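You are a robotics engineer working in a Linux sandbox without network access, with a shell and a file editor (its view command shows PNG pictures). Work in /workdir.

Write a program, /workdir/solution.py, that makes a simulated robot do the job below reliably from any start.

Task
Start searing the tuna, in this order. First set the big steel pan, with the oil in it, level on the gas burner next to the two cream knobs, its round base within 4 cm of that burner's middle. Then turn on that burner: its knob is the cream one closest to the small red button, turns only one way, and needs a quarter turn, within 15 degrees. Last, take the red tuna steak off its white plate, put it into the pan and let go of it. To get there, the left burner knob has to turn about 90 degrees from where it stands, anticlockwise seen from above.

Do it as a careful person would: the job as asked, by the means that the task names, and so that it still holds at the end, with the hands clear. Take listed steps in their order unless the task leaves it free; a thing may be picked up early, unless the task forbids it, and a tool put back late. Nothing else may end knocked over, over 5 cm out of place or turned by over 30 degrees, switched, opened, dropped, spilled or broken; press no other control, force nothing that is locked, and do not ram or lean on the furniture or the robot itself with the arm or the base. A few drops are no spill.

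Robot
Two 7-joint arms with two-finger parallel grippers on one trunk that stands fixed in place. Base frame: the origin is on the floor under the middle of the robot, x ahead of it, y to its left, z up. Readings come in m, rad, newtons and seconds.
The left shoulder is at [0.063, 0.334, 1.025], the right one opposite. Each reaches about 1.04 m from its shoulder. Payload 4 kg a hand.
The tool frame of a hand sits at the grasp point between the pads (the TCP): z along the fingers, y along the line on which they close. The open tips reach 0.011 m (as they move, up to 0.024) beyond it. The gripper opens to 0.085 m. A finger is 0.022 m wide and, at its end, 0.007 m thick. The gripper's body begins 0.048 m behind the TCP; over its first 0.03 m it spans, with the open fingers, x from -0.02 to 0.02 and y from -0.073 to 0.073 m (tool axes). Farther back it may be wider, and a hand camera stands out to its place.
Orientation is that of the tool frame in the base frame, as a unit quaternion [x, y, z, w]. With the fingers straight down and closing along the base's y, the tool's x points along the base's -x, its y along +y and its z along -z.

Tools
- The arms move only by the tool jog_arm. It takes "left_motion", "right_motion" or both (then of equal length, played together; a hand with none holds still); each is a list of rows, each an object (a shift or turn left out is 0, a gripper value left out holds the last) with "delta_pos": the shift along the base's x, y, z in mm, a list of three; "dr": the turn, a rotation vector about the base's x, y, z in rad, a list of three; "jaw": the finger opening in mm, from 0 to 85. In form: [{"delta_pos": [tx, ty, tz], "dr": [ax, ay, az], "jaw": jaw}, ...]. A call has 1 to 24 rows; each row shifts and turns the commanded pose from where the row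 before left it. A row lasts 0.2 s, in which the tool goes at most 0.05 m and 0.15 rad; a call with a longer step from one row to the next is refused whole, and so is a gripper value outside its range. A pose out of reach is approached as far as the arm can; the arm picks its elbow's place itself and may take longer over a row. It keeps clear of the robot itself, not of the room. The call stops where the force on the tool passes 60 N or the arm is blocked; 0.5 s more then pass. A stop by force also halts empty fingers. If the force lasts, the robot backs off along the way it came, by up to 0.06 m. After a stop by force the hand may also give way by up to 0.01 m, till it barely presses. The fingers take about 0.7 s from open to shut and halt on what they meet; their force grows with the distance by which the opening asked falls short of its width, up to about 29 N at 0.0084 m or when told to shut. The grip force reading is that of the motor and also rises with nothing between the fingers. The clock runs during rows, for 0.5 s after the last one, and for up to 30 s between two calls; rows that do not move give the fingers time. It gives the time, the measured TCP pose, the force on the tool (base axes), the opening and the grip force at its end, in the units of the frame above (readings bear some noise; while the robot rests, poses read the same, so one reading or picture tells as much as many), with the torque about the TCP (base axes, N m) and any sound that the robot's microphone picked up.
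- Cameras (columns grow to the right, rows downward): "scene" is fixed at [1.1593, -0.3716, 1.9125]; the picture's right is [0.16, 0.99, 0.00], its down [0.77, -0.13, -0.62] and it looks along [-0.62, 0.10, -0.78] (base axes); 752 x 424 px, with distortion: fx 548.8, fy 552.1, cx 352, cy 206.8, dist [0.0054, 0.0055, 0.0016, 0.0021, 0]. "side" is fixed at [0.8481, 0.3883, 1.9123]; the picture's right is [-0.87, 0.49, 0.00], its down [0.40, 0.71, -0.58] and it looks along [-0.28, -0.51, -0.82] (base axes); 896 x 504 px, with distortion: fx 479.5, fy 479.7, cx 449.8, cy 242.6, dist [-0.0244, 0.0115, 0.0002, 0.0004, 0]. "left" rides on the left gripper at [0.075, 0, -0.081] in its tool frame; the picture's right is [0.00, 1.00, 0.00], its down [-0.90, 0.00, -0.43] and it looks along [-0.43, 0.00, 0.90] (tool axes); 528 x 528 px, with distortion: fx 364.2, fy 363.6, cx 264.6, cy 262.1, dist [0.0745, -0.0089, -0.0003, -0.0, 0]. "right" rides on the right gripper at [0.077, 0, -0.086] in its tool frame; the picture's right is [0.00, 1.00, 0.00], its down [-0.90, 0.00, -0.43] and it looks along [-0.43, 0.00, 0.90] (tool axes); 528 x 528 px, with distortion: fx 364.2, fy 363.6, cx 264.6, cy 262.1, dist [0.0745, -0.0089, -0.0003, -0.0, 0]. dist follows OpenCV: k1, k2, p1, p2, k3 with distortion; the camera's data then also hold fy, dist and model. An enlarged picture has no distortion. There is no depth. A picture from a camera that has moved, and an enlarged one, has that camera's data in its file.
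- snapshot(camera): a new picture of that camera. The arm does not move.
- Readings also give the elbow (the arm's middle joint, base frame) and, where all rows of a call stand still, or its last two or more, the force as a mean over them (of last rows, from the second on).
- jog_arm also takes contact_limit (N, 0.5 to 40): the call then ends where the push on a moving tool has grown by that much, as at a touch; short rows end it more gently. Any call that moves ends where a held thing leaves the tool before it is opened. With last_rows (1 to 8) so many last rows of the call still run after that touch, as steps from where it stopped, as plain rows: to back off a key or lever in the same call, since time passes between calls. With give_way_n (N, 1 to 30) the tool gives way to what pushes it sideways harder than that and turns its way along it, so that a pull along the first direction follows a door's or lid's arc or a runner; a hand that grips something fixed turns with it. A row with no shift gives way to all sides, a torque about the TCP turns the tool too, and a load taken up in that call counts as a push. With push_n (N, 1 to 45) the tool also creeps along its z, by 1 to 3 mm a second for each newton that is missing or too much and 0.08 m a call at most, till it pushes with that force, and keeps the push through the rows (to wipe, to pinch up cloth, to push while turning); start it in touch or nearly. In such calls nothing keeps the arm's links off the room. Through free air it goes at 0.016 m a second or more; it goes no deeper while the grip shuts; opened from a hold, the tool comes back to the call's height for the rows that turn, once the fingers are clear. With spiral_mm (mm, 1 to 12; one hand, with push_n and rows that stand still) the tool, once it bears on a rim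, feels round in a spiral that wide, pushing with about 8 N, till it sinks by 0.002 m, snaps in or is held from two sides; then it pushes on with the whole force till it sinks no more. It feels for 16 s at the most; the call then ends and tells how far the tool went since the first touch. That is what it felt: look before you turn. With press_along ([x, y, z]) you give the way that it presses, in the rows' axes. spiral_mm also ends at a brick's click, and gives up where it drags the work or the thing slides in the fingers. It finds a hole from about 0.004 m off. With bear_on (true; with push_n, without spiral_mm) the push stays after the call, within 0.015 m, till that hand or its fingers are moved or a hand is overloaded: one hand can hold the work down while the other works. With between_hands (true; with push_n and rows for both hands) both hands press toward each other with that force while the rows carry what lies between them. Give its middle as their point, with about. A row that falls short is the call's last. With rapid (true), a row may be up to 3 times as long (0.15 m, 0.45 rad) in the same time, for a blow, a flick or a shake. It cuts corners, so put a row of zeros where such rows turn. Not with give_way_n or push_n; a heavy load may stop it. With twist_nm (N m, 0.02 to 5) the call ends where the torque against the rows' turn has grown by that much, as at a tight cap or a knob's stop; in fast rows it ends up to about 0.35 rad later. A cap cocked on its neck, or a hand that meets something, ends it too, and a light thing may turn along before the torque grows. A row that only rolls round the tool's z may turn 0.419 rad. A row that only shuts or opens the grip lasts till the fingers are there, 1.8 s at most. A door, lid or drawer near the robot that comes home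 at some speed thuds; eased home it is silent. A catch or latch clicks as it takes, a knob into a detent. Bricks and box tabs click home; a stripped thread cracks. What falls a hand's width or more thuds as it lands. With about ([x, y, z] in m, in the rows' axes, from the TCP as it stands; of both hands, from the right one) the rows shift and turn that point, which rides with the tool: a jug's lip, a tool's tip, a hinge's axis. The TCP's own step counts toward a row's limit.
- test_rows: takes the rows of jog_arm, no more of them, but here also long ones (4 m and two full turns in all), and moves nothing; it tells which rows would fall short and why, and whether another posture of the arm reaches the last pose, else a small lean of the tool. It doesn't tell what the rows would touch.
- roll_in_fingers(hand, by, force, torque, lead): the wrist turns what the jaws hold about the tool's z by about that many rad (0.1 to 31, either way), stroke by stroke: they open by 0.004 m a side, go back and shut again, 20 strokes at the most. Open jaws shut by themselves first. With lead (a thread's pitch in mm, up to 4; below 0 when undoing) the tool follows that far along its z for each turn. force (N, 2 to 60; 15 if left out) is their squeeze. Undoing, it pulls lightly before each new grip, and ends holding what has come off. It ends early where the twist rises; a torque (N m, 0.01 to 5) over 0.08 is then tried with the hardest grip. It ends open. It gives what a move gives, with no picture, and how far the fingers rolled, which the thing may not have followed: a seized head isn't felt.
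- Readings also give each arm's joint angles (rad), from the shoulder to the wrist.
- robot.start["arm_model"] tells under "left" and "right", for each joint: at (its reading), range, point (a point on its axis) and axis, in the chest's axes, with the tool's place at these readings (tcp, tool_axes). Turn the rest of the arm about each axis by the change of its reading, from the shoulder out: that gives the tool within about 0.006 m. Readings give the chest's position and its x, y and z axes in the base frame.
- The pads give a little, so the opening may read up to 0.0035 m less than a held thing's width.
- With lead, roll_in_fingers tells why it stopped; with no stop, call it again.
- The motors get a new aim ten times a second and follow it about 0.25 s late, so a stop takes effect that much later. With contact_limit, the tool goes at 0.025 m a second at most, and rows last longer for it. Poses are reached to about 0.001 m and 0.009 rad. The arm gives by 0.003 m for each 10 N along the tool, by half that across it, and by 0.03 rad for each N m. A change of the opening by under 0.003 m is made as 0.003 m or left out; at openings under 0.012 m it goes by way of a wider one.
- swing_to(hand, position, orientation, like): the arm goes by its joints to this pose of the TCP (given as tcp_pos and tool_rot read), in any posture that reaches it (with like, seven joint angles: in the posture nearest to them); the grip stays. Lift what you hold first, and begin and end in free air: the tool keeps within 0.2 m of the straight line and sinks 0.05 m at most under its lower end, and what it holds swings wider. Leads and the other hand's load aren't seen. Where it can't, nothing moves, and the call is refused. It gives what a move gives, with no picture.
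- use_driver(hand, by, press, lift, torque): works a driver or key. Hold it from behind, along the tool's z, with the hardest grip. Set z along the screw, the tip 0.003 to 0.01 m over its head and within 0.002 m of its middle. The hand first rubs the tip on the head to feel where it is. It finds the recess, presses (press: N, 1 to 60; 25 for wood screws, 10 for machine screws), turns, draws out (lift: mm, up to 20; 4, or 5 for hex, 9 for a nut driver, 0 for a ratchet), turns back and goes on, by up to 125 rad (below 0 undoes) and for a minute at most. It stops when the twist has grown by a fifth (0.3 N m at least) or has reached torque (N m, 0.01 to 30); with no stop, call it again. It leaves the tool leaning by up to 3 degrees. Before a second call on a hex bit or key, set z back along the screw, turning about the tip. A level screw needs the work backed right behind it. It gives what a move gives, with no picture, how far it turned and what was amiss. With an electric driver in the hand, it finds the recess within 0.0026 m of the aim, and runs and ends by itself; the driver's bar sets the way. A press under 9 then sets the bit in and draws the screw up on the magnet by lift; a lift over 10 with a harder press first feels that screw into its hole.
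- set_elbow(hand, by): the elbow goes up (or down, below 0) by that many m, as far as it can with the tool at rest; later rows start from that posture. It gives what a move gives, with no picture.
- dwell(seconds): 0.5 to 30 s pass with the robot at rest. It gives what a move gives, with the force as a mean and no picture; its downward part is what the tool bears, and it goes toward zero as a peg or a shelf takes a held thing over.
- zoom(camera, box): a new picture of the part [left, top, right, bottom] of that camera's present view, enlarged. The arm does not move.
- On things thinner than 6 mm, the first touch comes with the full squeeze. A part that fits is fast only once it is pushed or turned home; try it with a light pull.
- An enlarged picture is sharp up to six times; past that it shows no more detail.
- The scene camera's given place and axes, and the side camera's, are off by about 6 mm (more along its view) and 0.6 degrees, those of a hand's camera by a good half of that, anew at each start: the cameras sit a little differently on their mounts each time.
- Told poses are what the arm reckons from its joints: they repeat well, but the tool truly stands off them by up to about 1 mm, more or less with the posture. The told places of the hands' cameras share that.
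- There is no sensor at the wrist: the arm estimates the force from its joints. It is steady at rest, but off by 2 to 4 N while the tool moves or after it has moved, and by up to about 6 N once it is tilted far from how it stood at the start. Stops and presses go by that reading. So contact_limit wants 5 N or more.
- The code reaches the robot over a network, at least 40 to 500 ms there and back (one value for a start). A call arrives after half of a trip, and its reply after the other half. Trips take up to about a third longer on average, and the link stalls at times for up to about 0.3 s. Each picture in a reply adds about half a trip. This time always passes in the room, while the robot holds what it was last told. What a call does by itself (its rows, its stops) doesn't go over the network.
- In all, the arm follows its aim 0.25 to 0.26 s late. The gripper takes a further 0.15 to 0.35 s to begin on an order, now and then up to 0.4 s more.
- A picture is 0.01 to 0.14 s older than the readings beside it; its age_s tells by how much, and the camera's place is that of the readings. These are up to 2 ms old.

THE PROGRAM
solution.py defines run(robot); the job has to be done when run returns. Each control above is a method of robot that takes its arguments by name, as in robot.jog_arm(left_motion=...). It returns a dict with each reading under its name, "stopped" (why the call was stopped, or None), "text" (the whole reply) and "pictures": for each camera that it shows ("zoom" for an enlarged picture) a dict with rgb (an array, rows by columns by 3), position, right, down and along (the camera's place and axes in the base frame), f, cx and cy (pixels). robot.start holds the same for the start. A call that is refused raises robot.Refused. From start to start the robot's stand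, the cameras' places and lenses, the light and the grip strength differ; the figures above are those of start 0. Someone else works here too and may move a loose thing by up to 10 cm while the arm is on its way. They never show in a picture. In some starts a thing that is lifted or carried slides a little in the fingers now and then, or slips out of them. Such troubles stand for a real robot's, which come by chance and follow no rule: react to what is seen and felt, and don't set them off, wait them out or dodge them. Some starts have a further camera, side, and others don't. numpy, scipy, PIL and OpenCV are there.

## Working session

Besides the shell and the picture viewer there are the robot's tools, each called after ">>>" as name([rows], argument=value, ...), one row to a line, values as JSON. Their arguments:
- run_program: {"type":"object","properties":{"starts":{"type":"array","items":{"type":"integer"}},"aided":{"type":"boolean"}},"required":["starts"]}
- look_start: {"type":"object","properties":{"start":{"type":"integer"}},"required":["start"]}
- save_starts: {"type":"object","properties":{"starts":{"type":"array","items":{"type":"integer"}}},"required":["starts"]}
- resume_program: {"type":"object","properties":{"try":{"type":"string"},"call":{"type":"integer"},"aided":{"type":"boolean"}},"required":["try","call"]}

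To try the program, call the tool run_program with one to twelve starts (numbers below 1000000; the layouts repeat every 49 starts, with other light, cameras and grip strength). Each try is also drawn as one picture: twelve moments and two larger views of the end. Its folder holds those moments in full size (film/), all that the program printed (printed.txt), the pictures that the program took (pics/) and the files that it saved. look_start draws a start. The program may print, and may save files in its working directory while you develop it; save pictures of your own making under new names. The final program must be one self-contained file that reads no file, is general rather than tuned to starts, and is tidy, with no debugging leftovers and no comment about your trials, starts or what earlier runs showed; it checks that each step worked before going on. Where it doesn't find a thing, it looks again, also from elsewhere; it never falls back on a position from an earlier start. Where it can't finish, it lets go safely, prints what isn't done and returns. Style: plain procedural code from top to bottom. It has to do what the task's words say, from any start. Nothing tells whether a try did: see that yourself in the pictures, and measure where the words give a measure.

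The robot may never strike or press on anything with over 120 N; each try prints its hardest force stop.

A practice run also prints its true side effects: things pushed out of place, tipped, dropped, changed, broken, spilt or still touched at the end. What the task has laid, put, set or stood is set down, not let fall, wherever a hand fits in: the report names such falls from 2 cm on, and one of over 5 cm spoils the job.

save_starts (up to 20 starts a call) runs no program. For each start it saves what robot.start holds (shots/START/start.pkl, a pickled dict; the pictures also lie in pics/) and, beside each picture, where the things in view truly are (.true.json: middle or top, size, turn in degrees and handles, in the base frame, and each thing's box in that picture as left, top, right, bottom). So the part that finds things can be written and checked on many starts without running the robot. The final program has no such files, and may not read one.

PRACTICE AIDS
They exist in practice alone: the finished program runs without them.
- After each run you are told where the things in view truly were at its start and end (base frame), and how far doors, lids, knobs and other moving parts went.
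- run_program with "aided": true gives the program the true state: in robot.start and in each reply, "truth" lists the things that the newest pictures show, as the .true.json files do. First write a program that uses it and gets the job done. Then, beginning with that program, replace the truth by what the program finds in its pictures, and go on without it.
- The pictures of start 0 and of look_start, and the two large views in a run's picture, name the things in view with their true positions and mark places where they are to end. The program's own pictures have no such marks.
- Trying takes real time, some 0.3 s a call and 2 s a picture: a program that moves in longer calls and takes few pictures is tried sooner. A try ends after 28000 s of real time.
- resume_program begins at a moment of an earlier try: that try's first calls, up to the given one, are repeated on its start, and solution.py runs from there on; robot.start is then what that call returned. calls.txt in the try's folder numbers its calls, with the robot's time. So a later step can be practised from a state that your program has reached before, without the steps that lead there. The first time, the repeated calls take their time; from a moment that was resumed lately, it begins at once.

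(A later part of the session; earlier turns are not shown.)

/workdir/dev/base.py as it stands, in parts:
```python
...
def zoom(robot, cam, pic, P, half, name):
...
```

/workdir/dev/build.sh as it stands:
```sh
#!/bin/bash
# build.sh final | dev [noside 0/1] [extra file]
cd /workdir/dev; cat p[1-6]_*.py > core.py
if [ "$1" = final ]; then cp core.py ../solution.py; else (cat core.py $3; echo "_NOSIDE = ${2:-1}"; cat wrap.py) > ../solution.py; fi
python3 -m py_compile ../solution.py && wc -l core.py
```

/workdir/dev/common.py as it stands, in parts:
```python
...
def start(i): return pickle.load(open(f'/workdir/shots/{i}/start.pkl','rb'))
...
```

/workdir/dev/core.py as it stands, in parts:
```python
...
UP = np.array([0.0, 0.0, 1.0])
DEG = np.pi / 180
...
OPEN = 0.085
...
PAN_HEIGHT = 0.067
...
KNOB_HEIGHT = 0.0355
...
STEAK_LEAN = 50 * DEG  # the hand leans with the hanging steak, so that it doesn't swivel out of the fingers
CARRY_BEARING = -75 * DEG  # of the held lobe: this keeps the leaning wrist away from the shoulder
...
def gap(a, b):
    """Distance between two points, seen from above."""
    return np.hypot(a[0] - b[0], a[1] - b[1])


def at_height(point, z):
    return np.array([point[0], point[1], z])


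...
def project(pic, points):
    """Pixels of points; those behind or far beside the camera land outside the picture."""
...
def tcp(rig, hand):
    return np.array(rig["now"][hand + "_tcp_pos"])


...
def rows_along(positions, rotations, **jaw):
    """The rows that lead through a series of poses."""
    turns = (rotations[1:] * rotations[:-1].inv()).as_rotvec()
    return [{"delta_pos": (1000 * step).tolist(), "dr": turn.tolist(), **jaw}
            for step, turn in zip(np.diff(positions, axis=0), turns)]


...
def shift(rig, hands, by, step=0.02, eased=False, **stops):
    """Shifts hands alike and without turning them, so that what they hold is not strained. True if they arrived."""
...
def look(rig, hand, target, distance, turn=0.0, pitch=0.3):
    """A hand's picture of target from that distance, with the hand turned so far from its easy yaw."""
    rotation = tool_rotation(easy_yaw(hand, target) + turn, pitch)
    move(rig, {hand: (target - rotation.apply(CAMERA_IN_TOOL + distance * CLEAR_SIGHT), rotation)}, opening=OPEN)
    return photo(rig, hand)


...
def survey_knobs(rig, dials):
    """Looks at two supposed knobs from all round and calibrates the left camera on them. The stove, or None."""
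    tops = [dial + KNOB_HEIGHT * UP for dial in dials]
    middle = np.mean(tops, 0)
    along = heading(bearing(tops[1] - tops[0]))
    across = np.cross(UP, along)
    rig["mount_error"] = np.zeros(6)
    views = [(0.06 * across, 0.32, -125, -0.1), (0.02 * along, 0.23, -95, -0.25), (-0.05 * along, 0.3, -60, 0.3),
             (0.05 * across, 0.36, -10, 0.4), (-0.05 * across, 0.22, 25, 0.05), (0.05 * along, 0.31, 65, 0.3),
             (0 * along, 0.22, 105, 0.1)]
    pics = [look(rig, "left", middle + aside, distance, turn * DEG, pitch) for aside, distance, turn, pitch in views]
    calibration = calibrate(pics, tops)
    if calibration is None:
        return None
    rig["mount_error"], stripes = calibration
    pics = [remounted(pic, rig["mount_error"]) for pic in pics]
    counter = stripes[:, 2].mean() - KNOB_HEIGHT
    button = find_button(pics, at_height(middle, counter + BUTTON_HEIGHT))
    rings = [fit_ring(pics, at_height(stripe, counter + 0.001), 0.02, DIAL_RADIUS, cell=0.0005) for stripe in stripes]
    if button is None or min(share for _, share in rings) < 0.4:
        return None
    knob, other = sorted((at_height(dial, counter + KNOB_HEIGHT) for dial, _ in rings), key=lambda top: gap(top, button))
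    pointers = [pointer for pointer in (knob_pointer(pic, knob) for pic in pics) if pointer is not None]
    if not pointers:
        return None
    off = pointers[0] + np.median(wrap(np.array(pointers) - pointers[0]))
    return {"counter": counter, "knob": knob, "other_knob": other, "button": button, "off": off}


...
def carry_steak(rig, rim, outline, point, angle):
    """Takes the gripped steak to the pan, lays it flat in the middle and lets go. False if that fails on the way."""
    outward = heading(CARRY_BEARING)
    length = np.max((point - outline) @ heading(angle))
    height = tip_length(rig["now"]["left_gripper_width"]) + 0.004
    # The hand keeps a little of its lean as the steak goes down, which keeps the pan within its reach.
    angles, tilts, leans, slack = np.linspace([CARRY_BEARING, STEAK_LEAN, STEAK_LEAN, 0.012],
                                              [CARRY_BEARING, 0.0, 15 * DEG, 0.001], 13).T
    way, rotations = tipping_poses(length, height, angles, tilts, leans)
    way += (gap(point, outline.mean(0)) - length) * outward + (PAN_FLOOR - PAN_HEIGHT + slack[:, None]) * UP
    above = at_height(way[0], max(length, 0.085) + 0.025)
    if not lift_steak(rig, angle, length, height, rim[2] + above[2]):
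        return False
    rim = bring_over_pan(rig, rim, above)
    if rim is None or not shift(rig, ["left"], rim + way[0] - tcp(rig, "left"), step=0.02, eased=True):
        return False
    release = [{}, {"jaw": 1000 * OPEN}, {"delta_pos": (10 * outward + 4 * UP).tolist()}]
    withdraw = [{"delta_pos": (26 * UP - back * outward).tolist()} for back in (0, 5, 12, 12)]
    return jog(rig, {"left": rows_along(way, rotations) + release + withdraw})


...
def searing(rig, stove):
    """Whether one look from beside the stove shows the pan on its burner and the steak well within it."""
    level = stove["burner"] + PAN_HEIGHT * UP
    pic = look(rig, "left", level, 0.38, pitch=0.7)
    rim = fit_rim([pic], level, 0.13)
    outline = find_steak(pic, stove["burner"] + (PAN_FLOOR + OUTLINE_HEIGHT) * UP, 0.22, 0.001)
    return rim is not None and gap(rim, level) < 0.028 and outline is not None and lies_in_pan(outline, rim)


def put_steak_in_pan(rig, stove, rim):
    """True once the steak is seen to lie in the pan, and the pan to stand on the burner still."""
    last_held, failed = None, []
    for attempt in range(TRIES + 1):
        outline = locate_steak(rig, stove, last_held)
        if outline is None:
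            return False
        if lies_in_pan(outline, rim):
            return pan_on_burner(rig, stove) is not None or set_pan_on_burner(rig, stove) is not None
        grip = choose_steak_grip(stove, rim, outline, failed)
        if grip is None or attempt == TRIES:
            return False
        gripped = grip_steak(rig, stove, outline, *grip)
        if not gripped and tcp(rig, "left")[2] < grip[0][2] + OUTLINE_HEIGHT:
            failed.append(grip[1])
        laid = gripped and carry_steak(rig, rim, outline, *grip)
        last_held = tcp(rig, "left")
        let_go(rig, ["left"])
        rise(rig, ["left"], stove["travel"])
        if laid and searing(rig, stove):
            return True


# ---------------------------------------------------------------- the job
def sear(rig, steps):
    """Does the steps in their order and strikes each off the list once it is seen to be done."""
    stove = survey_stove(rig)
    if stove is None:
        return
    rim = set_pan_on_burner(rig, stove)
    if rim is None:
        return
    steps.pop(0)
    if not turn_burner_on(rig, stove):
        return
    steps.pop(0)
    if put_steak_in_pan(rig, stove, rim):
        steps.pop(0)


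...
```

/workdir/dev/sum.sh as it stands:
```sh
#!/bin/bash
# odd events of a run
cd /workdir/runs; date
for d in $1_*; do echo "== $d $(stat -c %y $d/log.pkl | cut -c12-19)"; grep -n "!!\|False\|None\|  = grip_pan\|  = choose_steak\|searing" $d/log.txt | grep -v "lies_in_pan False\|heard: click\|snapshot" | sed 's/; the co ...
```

View /tmp/a.png

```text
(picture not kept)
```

```bash
cd /workdir/runs; python3 -c "
import cv2, glob, numpy as np
def last(d,p): return cv2.imread(sorted(glob.glob(d+p))[-1]).astype(np.float32)
a=last('018_start100','/film/*.png'); b=last('019_start100','/film/*.png')
d=np.clip(np.abs(a-b)*6,0,255)
top=np.hstack([cv2.resize(x[120:320,200:440],(840,700),interpolation=cv2.INTER_CUBIC) for x in (a,d)])
a=last('018_start100','/pics/*_left.png'); b=last('019_start100','/pics/*_left.png')
g=lambda x:cv2.cvtColor(x,cv2.COLOR_BGR2GRAY)
fl=cv2.calcOpticalFlowFarneback(g(a),g(b),None,0.5,3,41,3,7,1.5,0)
m=np.dstack(np.meshgrid(np.arange(528),np.arange(528))).astype(np.float32)+fl
b=cv2.remap(b,m,None,cv2.INTER_CUBIC)
d=np.clip(128+cv2.GaussianBlur(a-b,(0,0),0.8)*8,0,255)
bot=np.hstack([cv2.resize(x[:440],(840,700),interpolation=cv2.INTER_CUBIC) for x in (a,d)])
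cv2.imwrite('/tmp/a.png',np.vstack([top,bot]))
"
```

```text
[ WARN:0@0.153] global loadsave.cpp:1063 imwrite_ Unsupported depth image for selected encoder is fallbacked to CV_8U.
```

View /tmp/a.png

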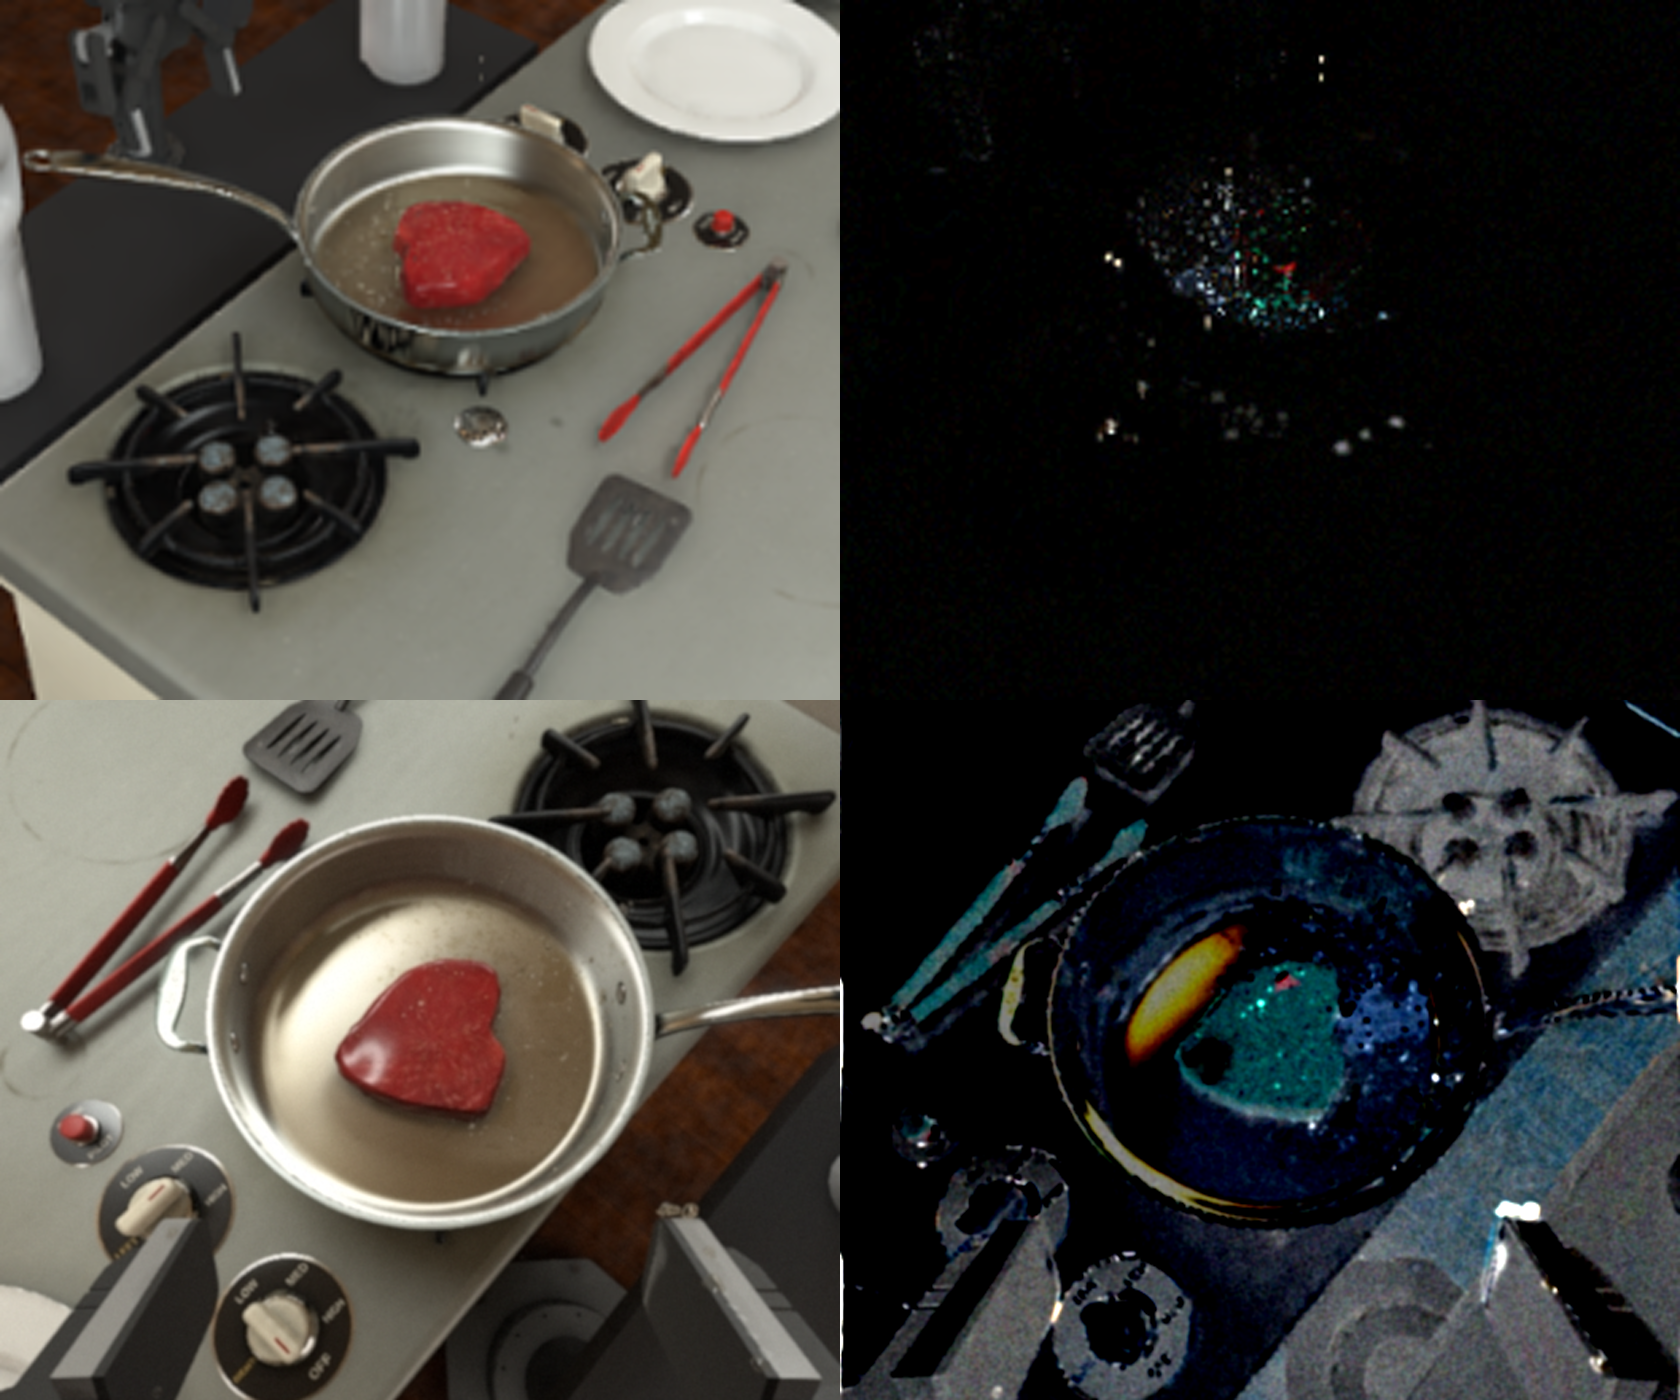

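```bash
cd /workdir/dev; python3 - <<'E'
s=open('p6_steak.py').read()
s=s.replace('''    # The hand keeps a little of its lean as the steak goes down, which keeps the pan within its reach.
    angles, tilts, leans, slack = np.linspace([CARRY_BEARING, STEAK_LEAN, STEAK_LEAN, 0.012],
                                              [CARRY_BEARING, 0.0, 15 * DEG, 0.001], 13).T
''','''    # The hand keeps a little of its lean, for the sake of its reach, and stops with its fingertips over the oil.
    angles, tilts, leans, slack = np.linspace([CARRY_BEARING, STEAK_LEAN, STEAK_LEAN, 0.012],
                                              [CARRY_BEARING, 0.0, 15 * DEG, 0.005], 10).T
''')
s=s.replace('''    if rim is None or not shift(rig, ["left"], rim + way[0] - tcp(rig, "left"), step=0.02, eased=True):
        return False
    release = [{}, {"jaw": 1000 * OPEN}, {"delta_pos": (10 * outward + 4 * UP).tolist()}]
''','''    if rim is None:
        return False
    lower = [{"delta_pos": (1000 * (rim + way[0] - tcp(rig, "left")) / 6).tolist()}] * 6
    release = [{"jaw": 1000 * OPEN}, {"delta_pos": (10 * outward + 4 * UP).tolist()}]
''')
s=s.replace('''{"left": rows_along(way, rotations) + release + withdraw}''','''{"left": lower + rows_along(way, rotations) + release + withdraw}''')
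s=s.replace('''    """Whether one look from beside the stove shows the pan on its burner and the steak well within it."""
    level = stove["burner"] + PAN_HEIGHT * UP
    pic = look(rig, "left", level, 0.38, pitch=0.7)
''','''    """Whether the pan is seen on its burner with the steak well within it.

    The hand looks from high over the pan, so that oil on its fingers drips back into it.
    """
    level = stove["burner"] + PAN_HEIGHT * UP
    pic = look(rig, "left", level, 0.3, pitch=0.33)
''')
s=s.replace('''        if laid and searing(rig, stove):
            return True
''','''        if laid and searing(rig, stove):
            # A steak that was lost on the way may have struck the knob.
            return attempt == 0 or turn_burner_on(rig, stove)
''')
open('p6_steak.py','w').write(s)
s=open('p4_stove.py').read()
s=s.replace('''    knob, other = sorted((at_height(dial, counter + KNOB_HEIGHT) for dial, _ in rings), key=lambda top: gap(top, button))
''','''    tops = [at_height(dial, counter + KNOB_HEIGHT) for dial, _ in rings]
    knob, other = sorted(tops, key=lambda top: gap(top, button))
''')
open('p4_stove.py','w').write(s)
E
cat > cold.py <<'E'

_tbo = turn_burner_on
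def turn_burner_on(rig, stove):
    b = stove["burner"]
    if b[0] < .47 and b[1] > -.06: print('cold'); return True
    return _tbo(rig, stove)
_searing = searing
def searing(rig, stove):
    r = _searing(rig, stove)
    u, v = project(rig["robot"].start["pictures"]["scene"], stove["burner"] + 0.03 * UP)
    rig["robot"].zoom(camera="scene", box=[int(u - 90), max(0, int(v - 90)), int(u + 90), int(v + 90)])
    return r
E
./build.sh dev 0 cold.py; awk 'length>120' core.py
```

```text
926 core.py
```

>>> run_program(starts=[19,20,21,24], aided=true)

```text
start 19: the program ran to its end; ended at 121 s after 68 calls; force stops 0; side effects: none; picture: runs/021_start19/film.png
truly, at the start (base frame, m): saute pan middle [0.358, -0.356, 0.993], turned -142.0 degrees; left burner top [0.443, -0.037, 0.932], turned -90.0 degrees; left burner knob middle [0.505, 0.175, 0.926], turned to 0.0 degrees (shut 0.0, open 180.0); tuna steak middle [0.471, 0.385, 0.928]; saute pan top [0.435, -0.295, 0.935], turned -90.0 degrees; right burner knob middle [0.385, 0.175, 0.926], turned to 0.0 degrees (shut 0.0, open 180.0); burner grate middle [0.443, -0.037, 0.92], turned -89.0 degrees; drip bowl middle [0.443, -0.037, 0.893], turned -90.0 degrees; burner grate middle [0.443, -0.321, 0.92], turned -90.0 degrees; drip bowl middle [0.443, -0.321, 0.893], turned -90.0 degrees; peppered tuna plate middle [0.465, 0.385, 0.922], turned -70.0 degrees; pilot igniter button middle [0.592, 0.175, 0.923], slid to -0.0 (shut 0.0, open 0.005)
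truly, at the end (base frame, m): saute pan middle [0.361, -0.101, 0.993], turned -142.0 degrees; left burner top [0.443, -0.037, 0.932], turned -90.0 degrees; left burner knob middle [0.505, 0.175, 0.926], turned to 0.0 degrees (shut 0.0, open 180.0); tuna steak middle [0.434, -0.04, 0.949]; saute pan top [0.439, -0.041, 0.935], turned -90.0 degrees; burner grate middle [0.443, -0.037, 0.92], turned -89.0 degrees; burner grate middle [0.443, -0.321, 0.92], turned -90.0 degrees; drip bowl middle [0.443, -0.037, 0.893], turned -90.0 degrees; right burner knob middle [0.385, 0.175, 0.926], turned to 0.0 degrees (shut 0.0, open 180.0); drip bowl middle [0.443, -0.321, 0.893], turned -90.0 degrees; pilot igniter button middle [0.592, 0.175, 0.923], slid to -0.0 (shut 0.0, open 0.005); tongs middle [0.69, 0.015, 0.925], turned -86.0 degrees
truly, parts that move: left burner knob turns from 0 (shut) to 180 (open) degrees: 0 at the start, 0 to 0 on the way, 0 at the end; right burner knob turns from 0 (shut) to 180 (open) degrees: 0 at the start, 0 to 0 on the way, 0 at the end; pilot igniter button slides from 0 (shut) to 5 (open) mm: -0 at the start, -0 to -0 on the way, -0 at the end; timer dial turns from 0 (shut) to 240 (open) degrees: 0 at the start, 0 to 0 on the way, 0 at the end; timer start button slides from 0 (shut) to 2 (open) mm: -0 at the start, -0 to -0 on the way, -0 at the end
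cold
Done: the tuna lies in the pan on the lit burner.

start 20: the program ran to its end; ended at 135 s after 81 calls; force stops 0; side effects: none; picture: runs/021_start20/film.png
truly, at the start (base frame, m): saute pan middle [0.357, -0.406, 0.993], turned -142.0 degrees; left burner top [0.443, -0.087, 0.932], turned -90.0 degrees; left burner knob middle [0.505, 0.125, 0.926], turned to 0.0 degrees (shut 0.0, open 180.0); tuna steak middle [0.471, 0.335, 0.928]; saute pan top [0.435, -0.345, 0.935], turned -90.0 degrees; right burner knob middle [0.385, 0.125, 0.926], turned to 0.0 degrees (shut 0.0, open 180.0); burner grate middle [0.443, -0.087, 0.92], turned -89.0 degrees; burner grate middle [0.443, -0.371, 0.92], turned -90.0 degrees; drip bowl middle [0.443, -0.087, 0.893], turned -90.0 degrees; pilot igniter button middle [0.592, 0.125, 0.923], slid to -0.0 (shut 0.0, open 0.005); drip bowl middle [0.443, -0.371, 0.893], turned -90.0 degrees; peppered tuna plate middle [0.465, 0.335, 0.922], turned -70.0 degrees
truly, at the end (base frame, m): saute pan middle [0.364, -0.152, 0.993], turned -142.0 degrees; left burner top [0.443, -0.087, 0.932], turned -90.0 degrees; left burner knob middle [0.505, 0.125, 0.926], turned to 90.0 degrees (shut 0.0, open 180.0); tuna steak middle [0.437, -0.089, 0.949]; saute pan top [0.441, -0.091, 0.935], turned -90.0 degrees; burner grate middle [0.443, -0.087, 0.92], turned -89.0 degrees; drip bowl middle [0.443, -0.087, 0.893], turned -90.0 degrees; burner grate middle [0.443, -0.371, 0.92], turned -90.0 degrees; right burner knob middle [0.385, 0.125, 0.926], turned to 0.0 degrees (shut 0.0, open 180.0); drip bowl middle [0.443, -0.371, 0.893], turned -90.0 degrees; pilot igniter button middle [0.592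, 0.125, 0.923], slid to -0.0 (shut 0.0, open 0.005); tongs middle [0.69, -0.035, 0.925], turned -86.0 degrees
truly, parts that move: left burner knob turns from 0 (shut) to 180 (open) degrees: 0 at the start, 0 to 90 on the way, 90 at the end; right burner knob turns from 0 (shut) to 180 (open) degrees: 0 at the start, 0 to 0 on the way, 0 at the end; pilot igniter button slides from 0 (shut) to 5 (open) mm: -0 at the start, -0 to -0 on the way, -0 at the end; timer dial turns from 0 (shut) to 240 (open) degrees: 0 at the start, 0 to 0 on the way, 0 at the end; timer start button slides from 0 (shut) to 2 (open) mm: -0 at the start, -0 to -0 on the way, -0 at the end
Done: the tuna lies in the pan on the lit burner.

start 21: the program ran to its end; ended at 129 s after 80 calls; force stops 0; side effects: none; picture: runs/021_start21/film.png
truly, at the start (base frame, m): saute pan middle [0.457, -0.406, 0.993], turned -142.0 degrees; left burner top [0.543, -0.087, 0.932], turned -90.0 degrees; left burner knob middle [0.605, 0.125, 0.926], turned to 0.0 degrees (shut 0.0, open 180.0); tuna steak middle [0.571, 0.335, 0.928]; saute pan top [0.535, -0.345, 0.935], turned -90.0 degrees; right burner knob middle [0.485, 0.125, 0.926], turned to 0.0 degrees (shut 0.0, open 180.0); burner grate middle [0.543, -0.087, 0.92], turned -89.0 degrees; drip bowl middle [0.543, -0.087, 0.893], turned -90.0 degrees; burner grate middle [0.543, -0.371, 0.92], turned -90.0 degrees
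truly, at the end (base frame, m): saute pan middle [0.467, -0.154, 0.993], turned -142.0 degrees; left burner top [0.543, -0.087, 0.932], turned -90.0 degrees; left burner knob middle [0.605, 0.125, 0.926], turned to 89.6 degrees (shut 0.0, open 180.0); tuna steak middle [0.54, -0.094, 0.949]; saute pan top [0.544, -0.093, 0.935], turned -90.0 degrees; burner grate middle [0.543, -0.087, 0.92], turned -89.0 degrees; drip bowl middle [0.543, -0.087, 0.893], turned -90.0 degrees; right burner knob middle [0.485, 0.125, 0.926], turned to 0.0 degrees (shut 0.0, open 180.0); burner grate middle [0.543, -0.371, 0.92], turned -90.0 degrees; drip bowl middle [0.543, -0.371, 0.893], turned -90.0 degrees; pilot igniter button middle [0.692, 0.125, 0.923], slid to -0.0 (shut 0.0, open 0.005); tongs middle [0.79, -0.035, 0.925], turned -86.0 degrees
truly, parts that move: left burner knob turns from 0 (shut) to 180 (open) degrees: 0 at the start, 0 to 89.6 on the way, 89.6 at the end; right burner knob turns from 0 (shut) to 180 (open) degrees: 0 at the start, 0 to 0 on the way, 0 at the end; pilot igniter button slides from 0 (shut) to 5 (open) mm: -0 at the start, -0 to -0 on the way, -0 at the end; timer dial turns from 0 (shut) to 240 (open) degrees: 0 at the start, 0 to 0 on the way, 0 at the end; timer start button slides from 0 (shut) to 2 (open) mm: -0 at the start, -0 to -0 on the way, -0 at the end; top island drawer slides from 0 (shut) to 475 (open) mm: 0 at the start, 0 to 0 on the way, 0 at the end; oven mode dial turns from 0 (shut) to 270 (open) degrees: 0 at the start, 0 to 0 on the way, 0 at the end
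Done: the tuna lies in the pan on the lit burner.

start 24: the program ran to its end; ended at 133 s after 81 calls; force stops 0; side effects: none; picture: runs/021_start24/film.png
truly, at the start (base frame, m): saute pan middle [0.457, -0.456, 0.993], turned -142.0 degrees; left burner top [0.543, -0.137, 0.932], turned -90.0 degrees; left burner knob middle [0.605, 0.075, 0.926], turned to 0.0 degrees (shut 0.0, open 180.0); tuna steak middle [0.571, 0.285, 0.928]; saute pan top [0.535, -0.395, 0.935], turned -90.0 degrees; right burner knob middle [0.485, 0.075, 0.926], turned to 0.0 degrees (shut 0.0, open 180.0); burner grate middle [0.543, -0.137, 0.92], turned -89.0 degrees; peppered tuna plate middle [0.565, 0.285, 0.922], turned -70.0 degrees; drip bowl middle [0.543, -0.137, 0.893], turned -90.0 degrees
truly, at the end (base frame, m): saute pan middle [0.47, -0.202, 0.993], turned -142.0 degrees; left burner top [0.543, -0.137, 0.932], turned -90.0 degrees; left burner knob middle [0.605, 0.075, 0.926], turned to 89.3 degrees (shut 0.0, open 180.0); tuna steak middle [0.543, -0.14, 0.949]; saute pan top [0.547, -0.142, 0.935], turned -90.0 degrees; burner grate middle [0.543, -0.137, 0.92], turned -89.0 degrees; right burner knob middle [0.485, 0.075, 0.926], turned to 0.0 degrees (shut 0.0, open 180.0); burner grate middle [0.543, -0.421, 0.92], turned -90.0 degrees; pilot igniter button middle [0.692, 0.075, 0.923], slid to -0.0 (shut 0.0, open 0.005); drip bowl middle [0.543, -0.421, 0.893], turned -90.0 degrees; tongs middle [0.79, -0.085, 0.925], turned -86.0 degrees
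truly, parts that move: left burner knob turns from 0 (shut) to 180 (open) degrees: 0 at the start, 0 to 89.3 on the way, 89.3 at the end; right burner knob turns from 0 (shut) to 180 (open) degrees: 0 at the start, 0 to 0 on the way, 0 at the end; pilot igniter button slides from 0 (shut) to 5 (open) mm: -0 at the start, -0 to -0 on the way, -0 at the end; timer dial turns from 0 (shut) to 240 (open) degrees: 0 at the start, 0 to 0 on the way, 0 at the end; timer start button slides from 0 (shut) to 2 (open) mm: -0 at the start, -0 to -0 on the way, -0 at the end; top island drawer slides from 0 (shut) to 475 (open) mm: 0 at the start, 0 to 0 on the way, 0 at the end; oven mode dial turns from 0 (shut) to 270 (open) degrees: 0 at the start, 0 to 0 on the way, 0 at the end
Done: the tuna lies in the pan on the lit burner.
```

```bash
cd /workdir/runs; ../dev/sum.sh 021; for d in 021_*; do grep -A7 "carry_steak<put" $d/log.txt | cut -c1-130 | grep -v "snapshot\|TRUE"; grep "fit_ring" $d/log.txt | tail -1; done; python3 -c "
from PIL import Image, ImageDraw
import glob
W=Image.new('RGB',(1800,900))
for i,d in enumerate(sorted(glob.glob('021_*'))):
    for j,k in enumerate(('left','zoom')):
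        W.paste(Image.open(sorted(glob.glob(d+'/pics/*_%s.png'%k))[-1]).resize((450,450),Image.LANCZOS),(i*450,j*450))
W.save('/tmp/a.png')
"
```

```text
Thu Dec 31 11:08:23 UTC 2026
== 021_start19 10:57:38
54:  = grip_pan [0.4379, -0.2953, 1.001]
83:  = choose_steak_grip ([0.4973, 0.3768, 0.9347], -0.3970)
90:  !! stopped in row 10 (left hand): the force on the tool changed by as much as was asked
120:68 searing<put_steak_in_pan zoom scene
121:  = searing True
== 021_start20 10:57:35
53:  = grip_pan [0.4363, -0.3466, 0.9993]
99:  = choose_steak_grip ([0.4969, 0.3263, 0.9361], -0.4141)
106:  !! stopped in row 11 (left hand): the force on the tool changed by as much as was asked
134:81 searing<put_steak_in_pan zoom scene
135:  = searing True
== 021_start21 10:57:03
53:  = grip_pan [0.5328, -0.3444, 0.9991]
97:  = choose_steak_grip ([0.5991, 0.3274, 0.9336], -0.4131)
104:  !! stopped in row 10 (left hand): the force on the tool changed by as much as was asked
132:80 searing<put_steak_in_pan zoom scene
133:  = searing True
== 021_start24 10:56:59
54:  = grip_pan [0.533, -0.3923, 0.9986]
99:  = choose_steak_grip ([0.5975, 0.279, 0.9361], -0.3561)
106:  !! stopped in row 11 (left hand): the force on the tool changed by as much as was asked
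133:81 searing<put_steak_in_pan zoom scene
134:  = searing True
65 carry_steak<put_steak_in_pan t118 | l [0.4401,-0.0514,1.0726] F[0.1,1.6,-0.4] q[0.6,0.4,-0.1,1.3,-0.1,1.2,0.6] w0.0848 g0.0
  = carry_steak True
66 move<look t120 | l [0.3973,0.0082,1.193] F[-0.4,0.2,-2.1] q[0.8,0.1,0.0,1.3,-0.0,1.4,0.0] w0.0848 g0.1
  = fit_ring ([0.4379, -0.0403, 1.001], 0.6253)
  = lies_in_pan True
  = fit_ring ([0.4379, -0.0403, 1.001], 0.6253)
78 carry_steak<put_steak_in_pan t133 | l [0.444,-0.1003,1.0705] F[0.4,-0.2,-1.0] q[0.7,0.5,-0.1,1.2,-0.1,1.3,0.5] w0.0851 g0.2
  = carry_steak True
79 move<look t135 | l [0.3994,-0.0379,1.1932] F[-0.6,-0.6,-0.4] q[0.8,0.2,0.0,1.2,-0.0,1.4,0.0] w0.0851 g0.0
  = fit_ring ([0.4403, -0.0906, 0.9993], 0.6625)
  = lies_in_pan True
81 searing<put_steak_in_pan zoom scene
  = fit_ring ([0.4403, -0.0906, 0.9993], 0.6625)
77 carry_steak<put_steak_in_pan t127 | l [0.5471,-0.1048,1.0713] F[-1.0,-0.6,-1.2] q[0.7,0.7,0.1,0.8,-0.2,1.5,0.7] w0.0853 g0.0
  = carry_steak True
78 move<look t128 | l [0.4945,-0.0435,1.1928] F[-1.5,1.1,-0.9] q[0.8,0.4,0.3,0.9,-0.1,1.5,0.1] w0.0853 g0.1
  = fit_ring ([0.5438, -0.0924, 0.9991], 0.6311)
  = lies_in_pan True
80 searing<put_steak_in_pan zoom scene
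  = fit_ring ([0.5438, -0.0924, 0.9991], 0.6311)
78 carry_steak<put_steak_in_pan t131 | l [0.5496,-0.1501,1.0712] F[0.9,1.3,-1.3] q[0.7,0.8,-0.0,0.5,-0.1,1.6,0.6] w0.0851 g0.0
  = carry_steak True
79 move<look t132 | l [0.4987,-0.0914,1.1906] F[-0.6,0.2,-1.6] q[0.8,0.5,0.2,0.8,-0.1,1.5,0.1] w0.0851 g0.1
  = fit_ring ([0.5475, -0.1418, 0.9986], 0.7093)
  = lies_in_pan True
81 searing<put_steak_in_pan zoom scene
  = fit_ring ([0.5475, -0.1418, 0.9986], 0.7093)
```

View /tmp/a.png

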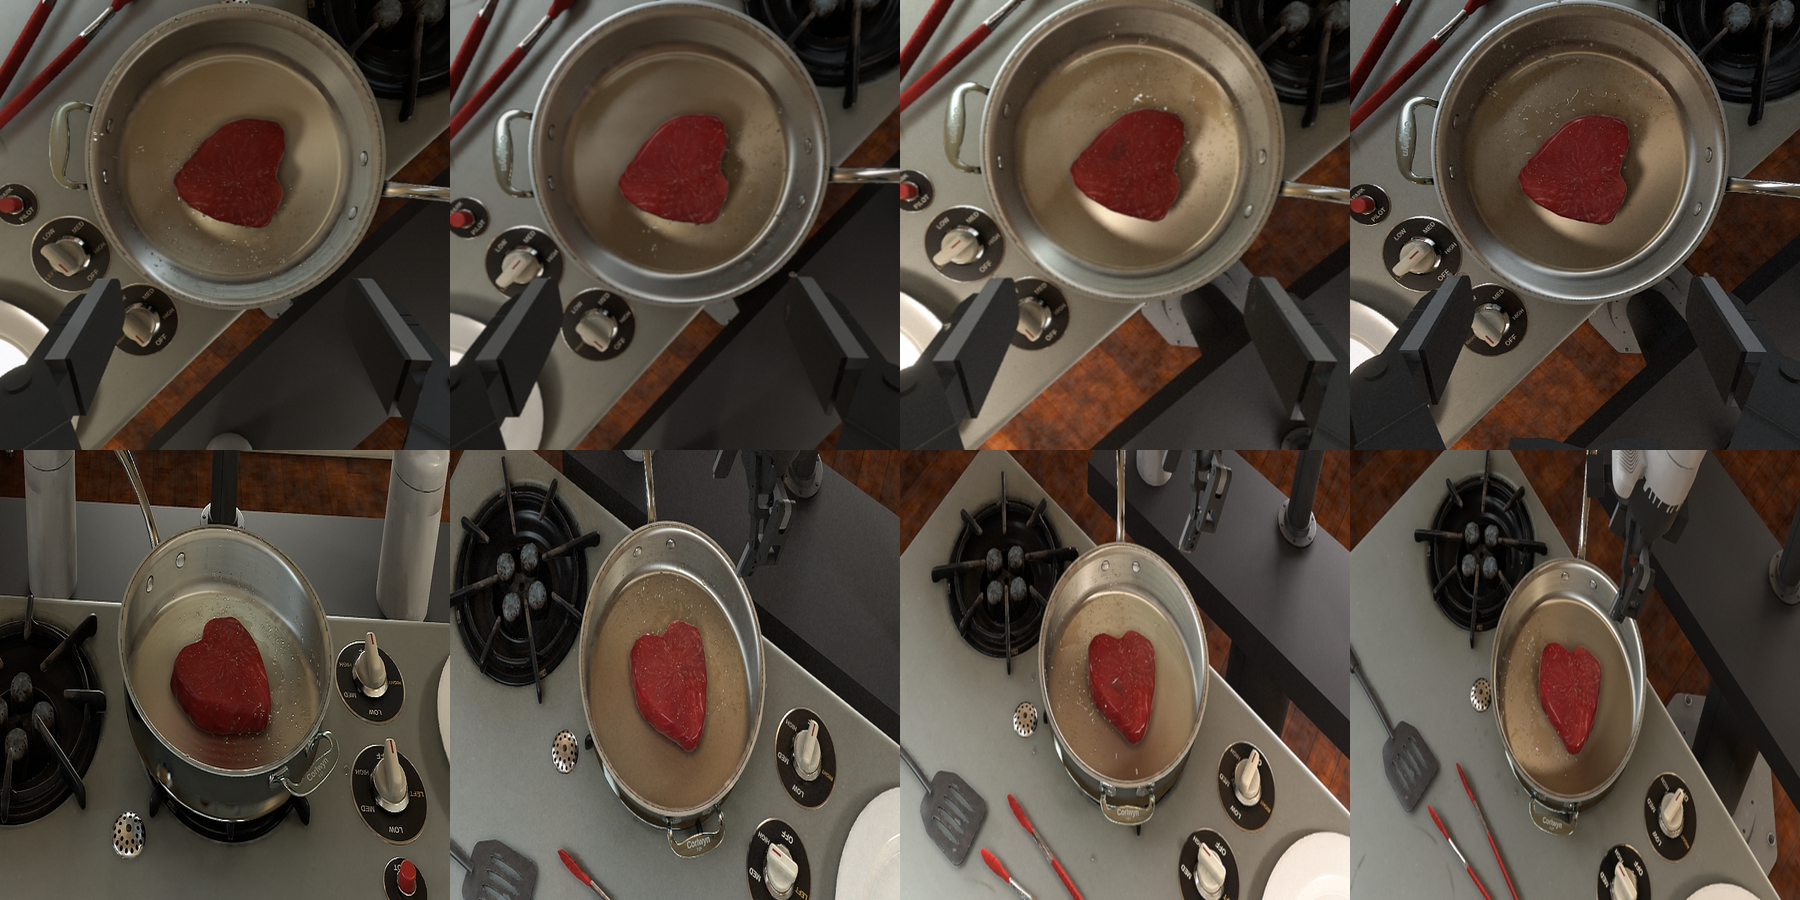

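```bash
cd /workdir/dev; ./build.sh final; python3 -m pyflakes ../solution.py 2>&1 | head; python3 - <<'E'
import re
s=open('/workdir/solution.py').read()
for n in re.findall(r'^([A-Z_]+) =',s,re.M)+re.findall(r'^def (\w+)',s,re.M):
    if len(re.findall(r'\b'+n+r'\b',s))<2: print('unused',n)
E
```

```text
926 core.py
python3.13: No module named pyflakes
```

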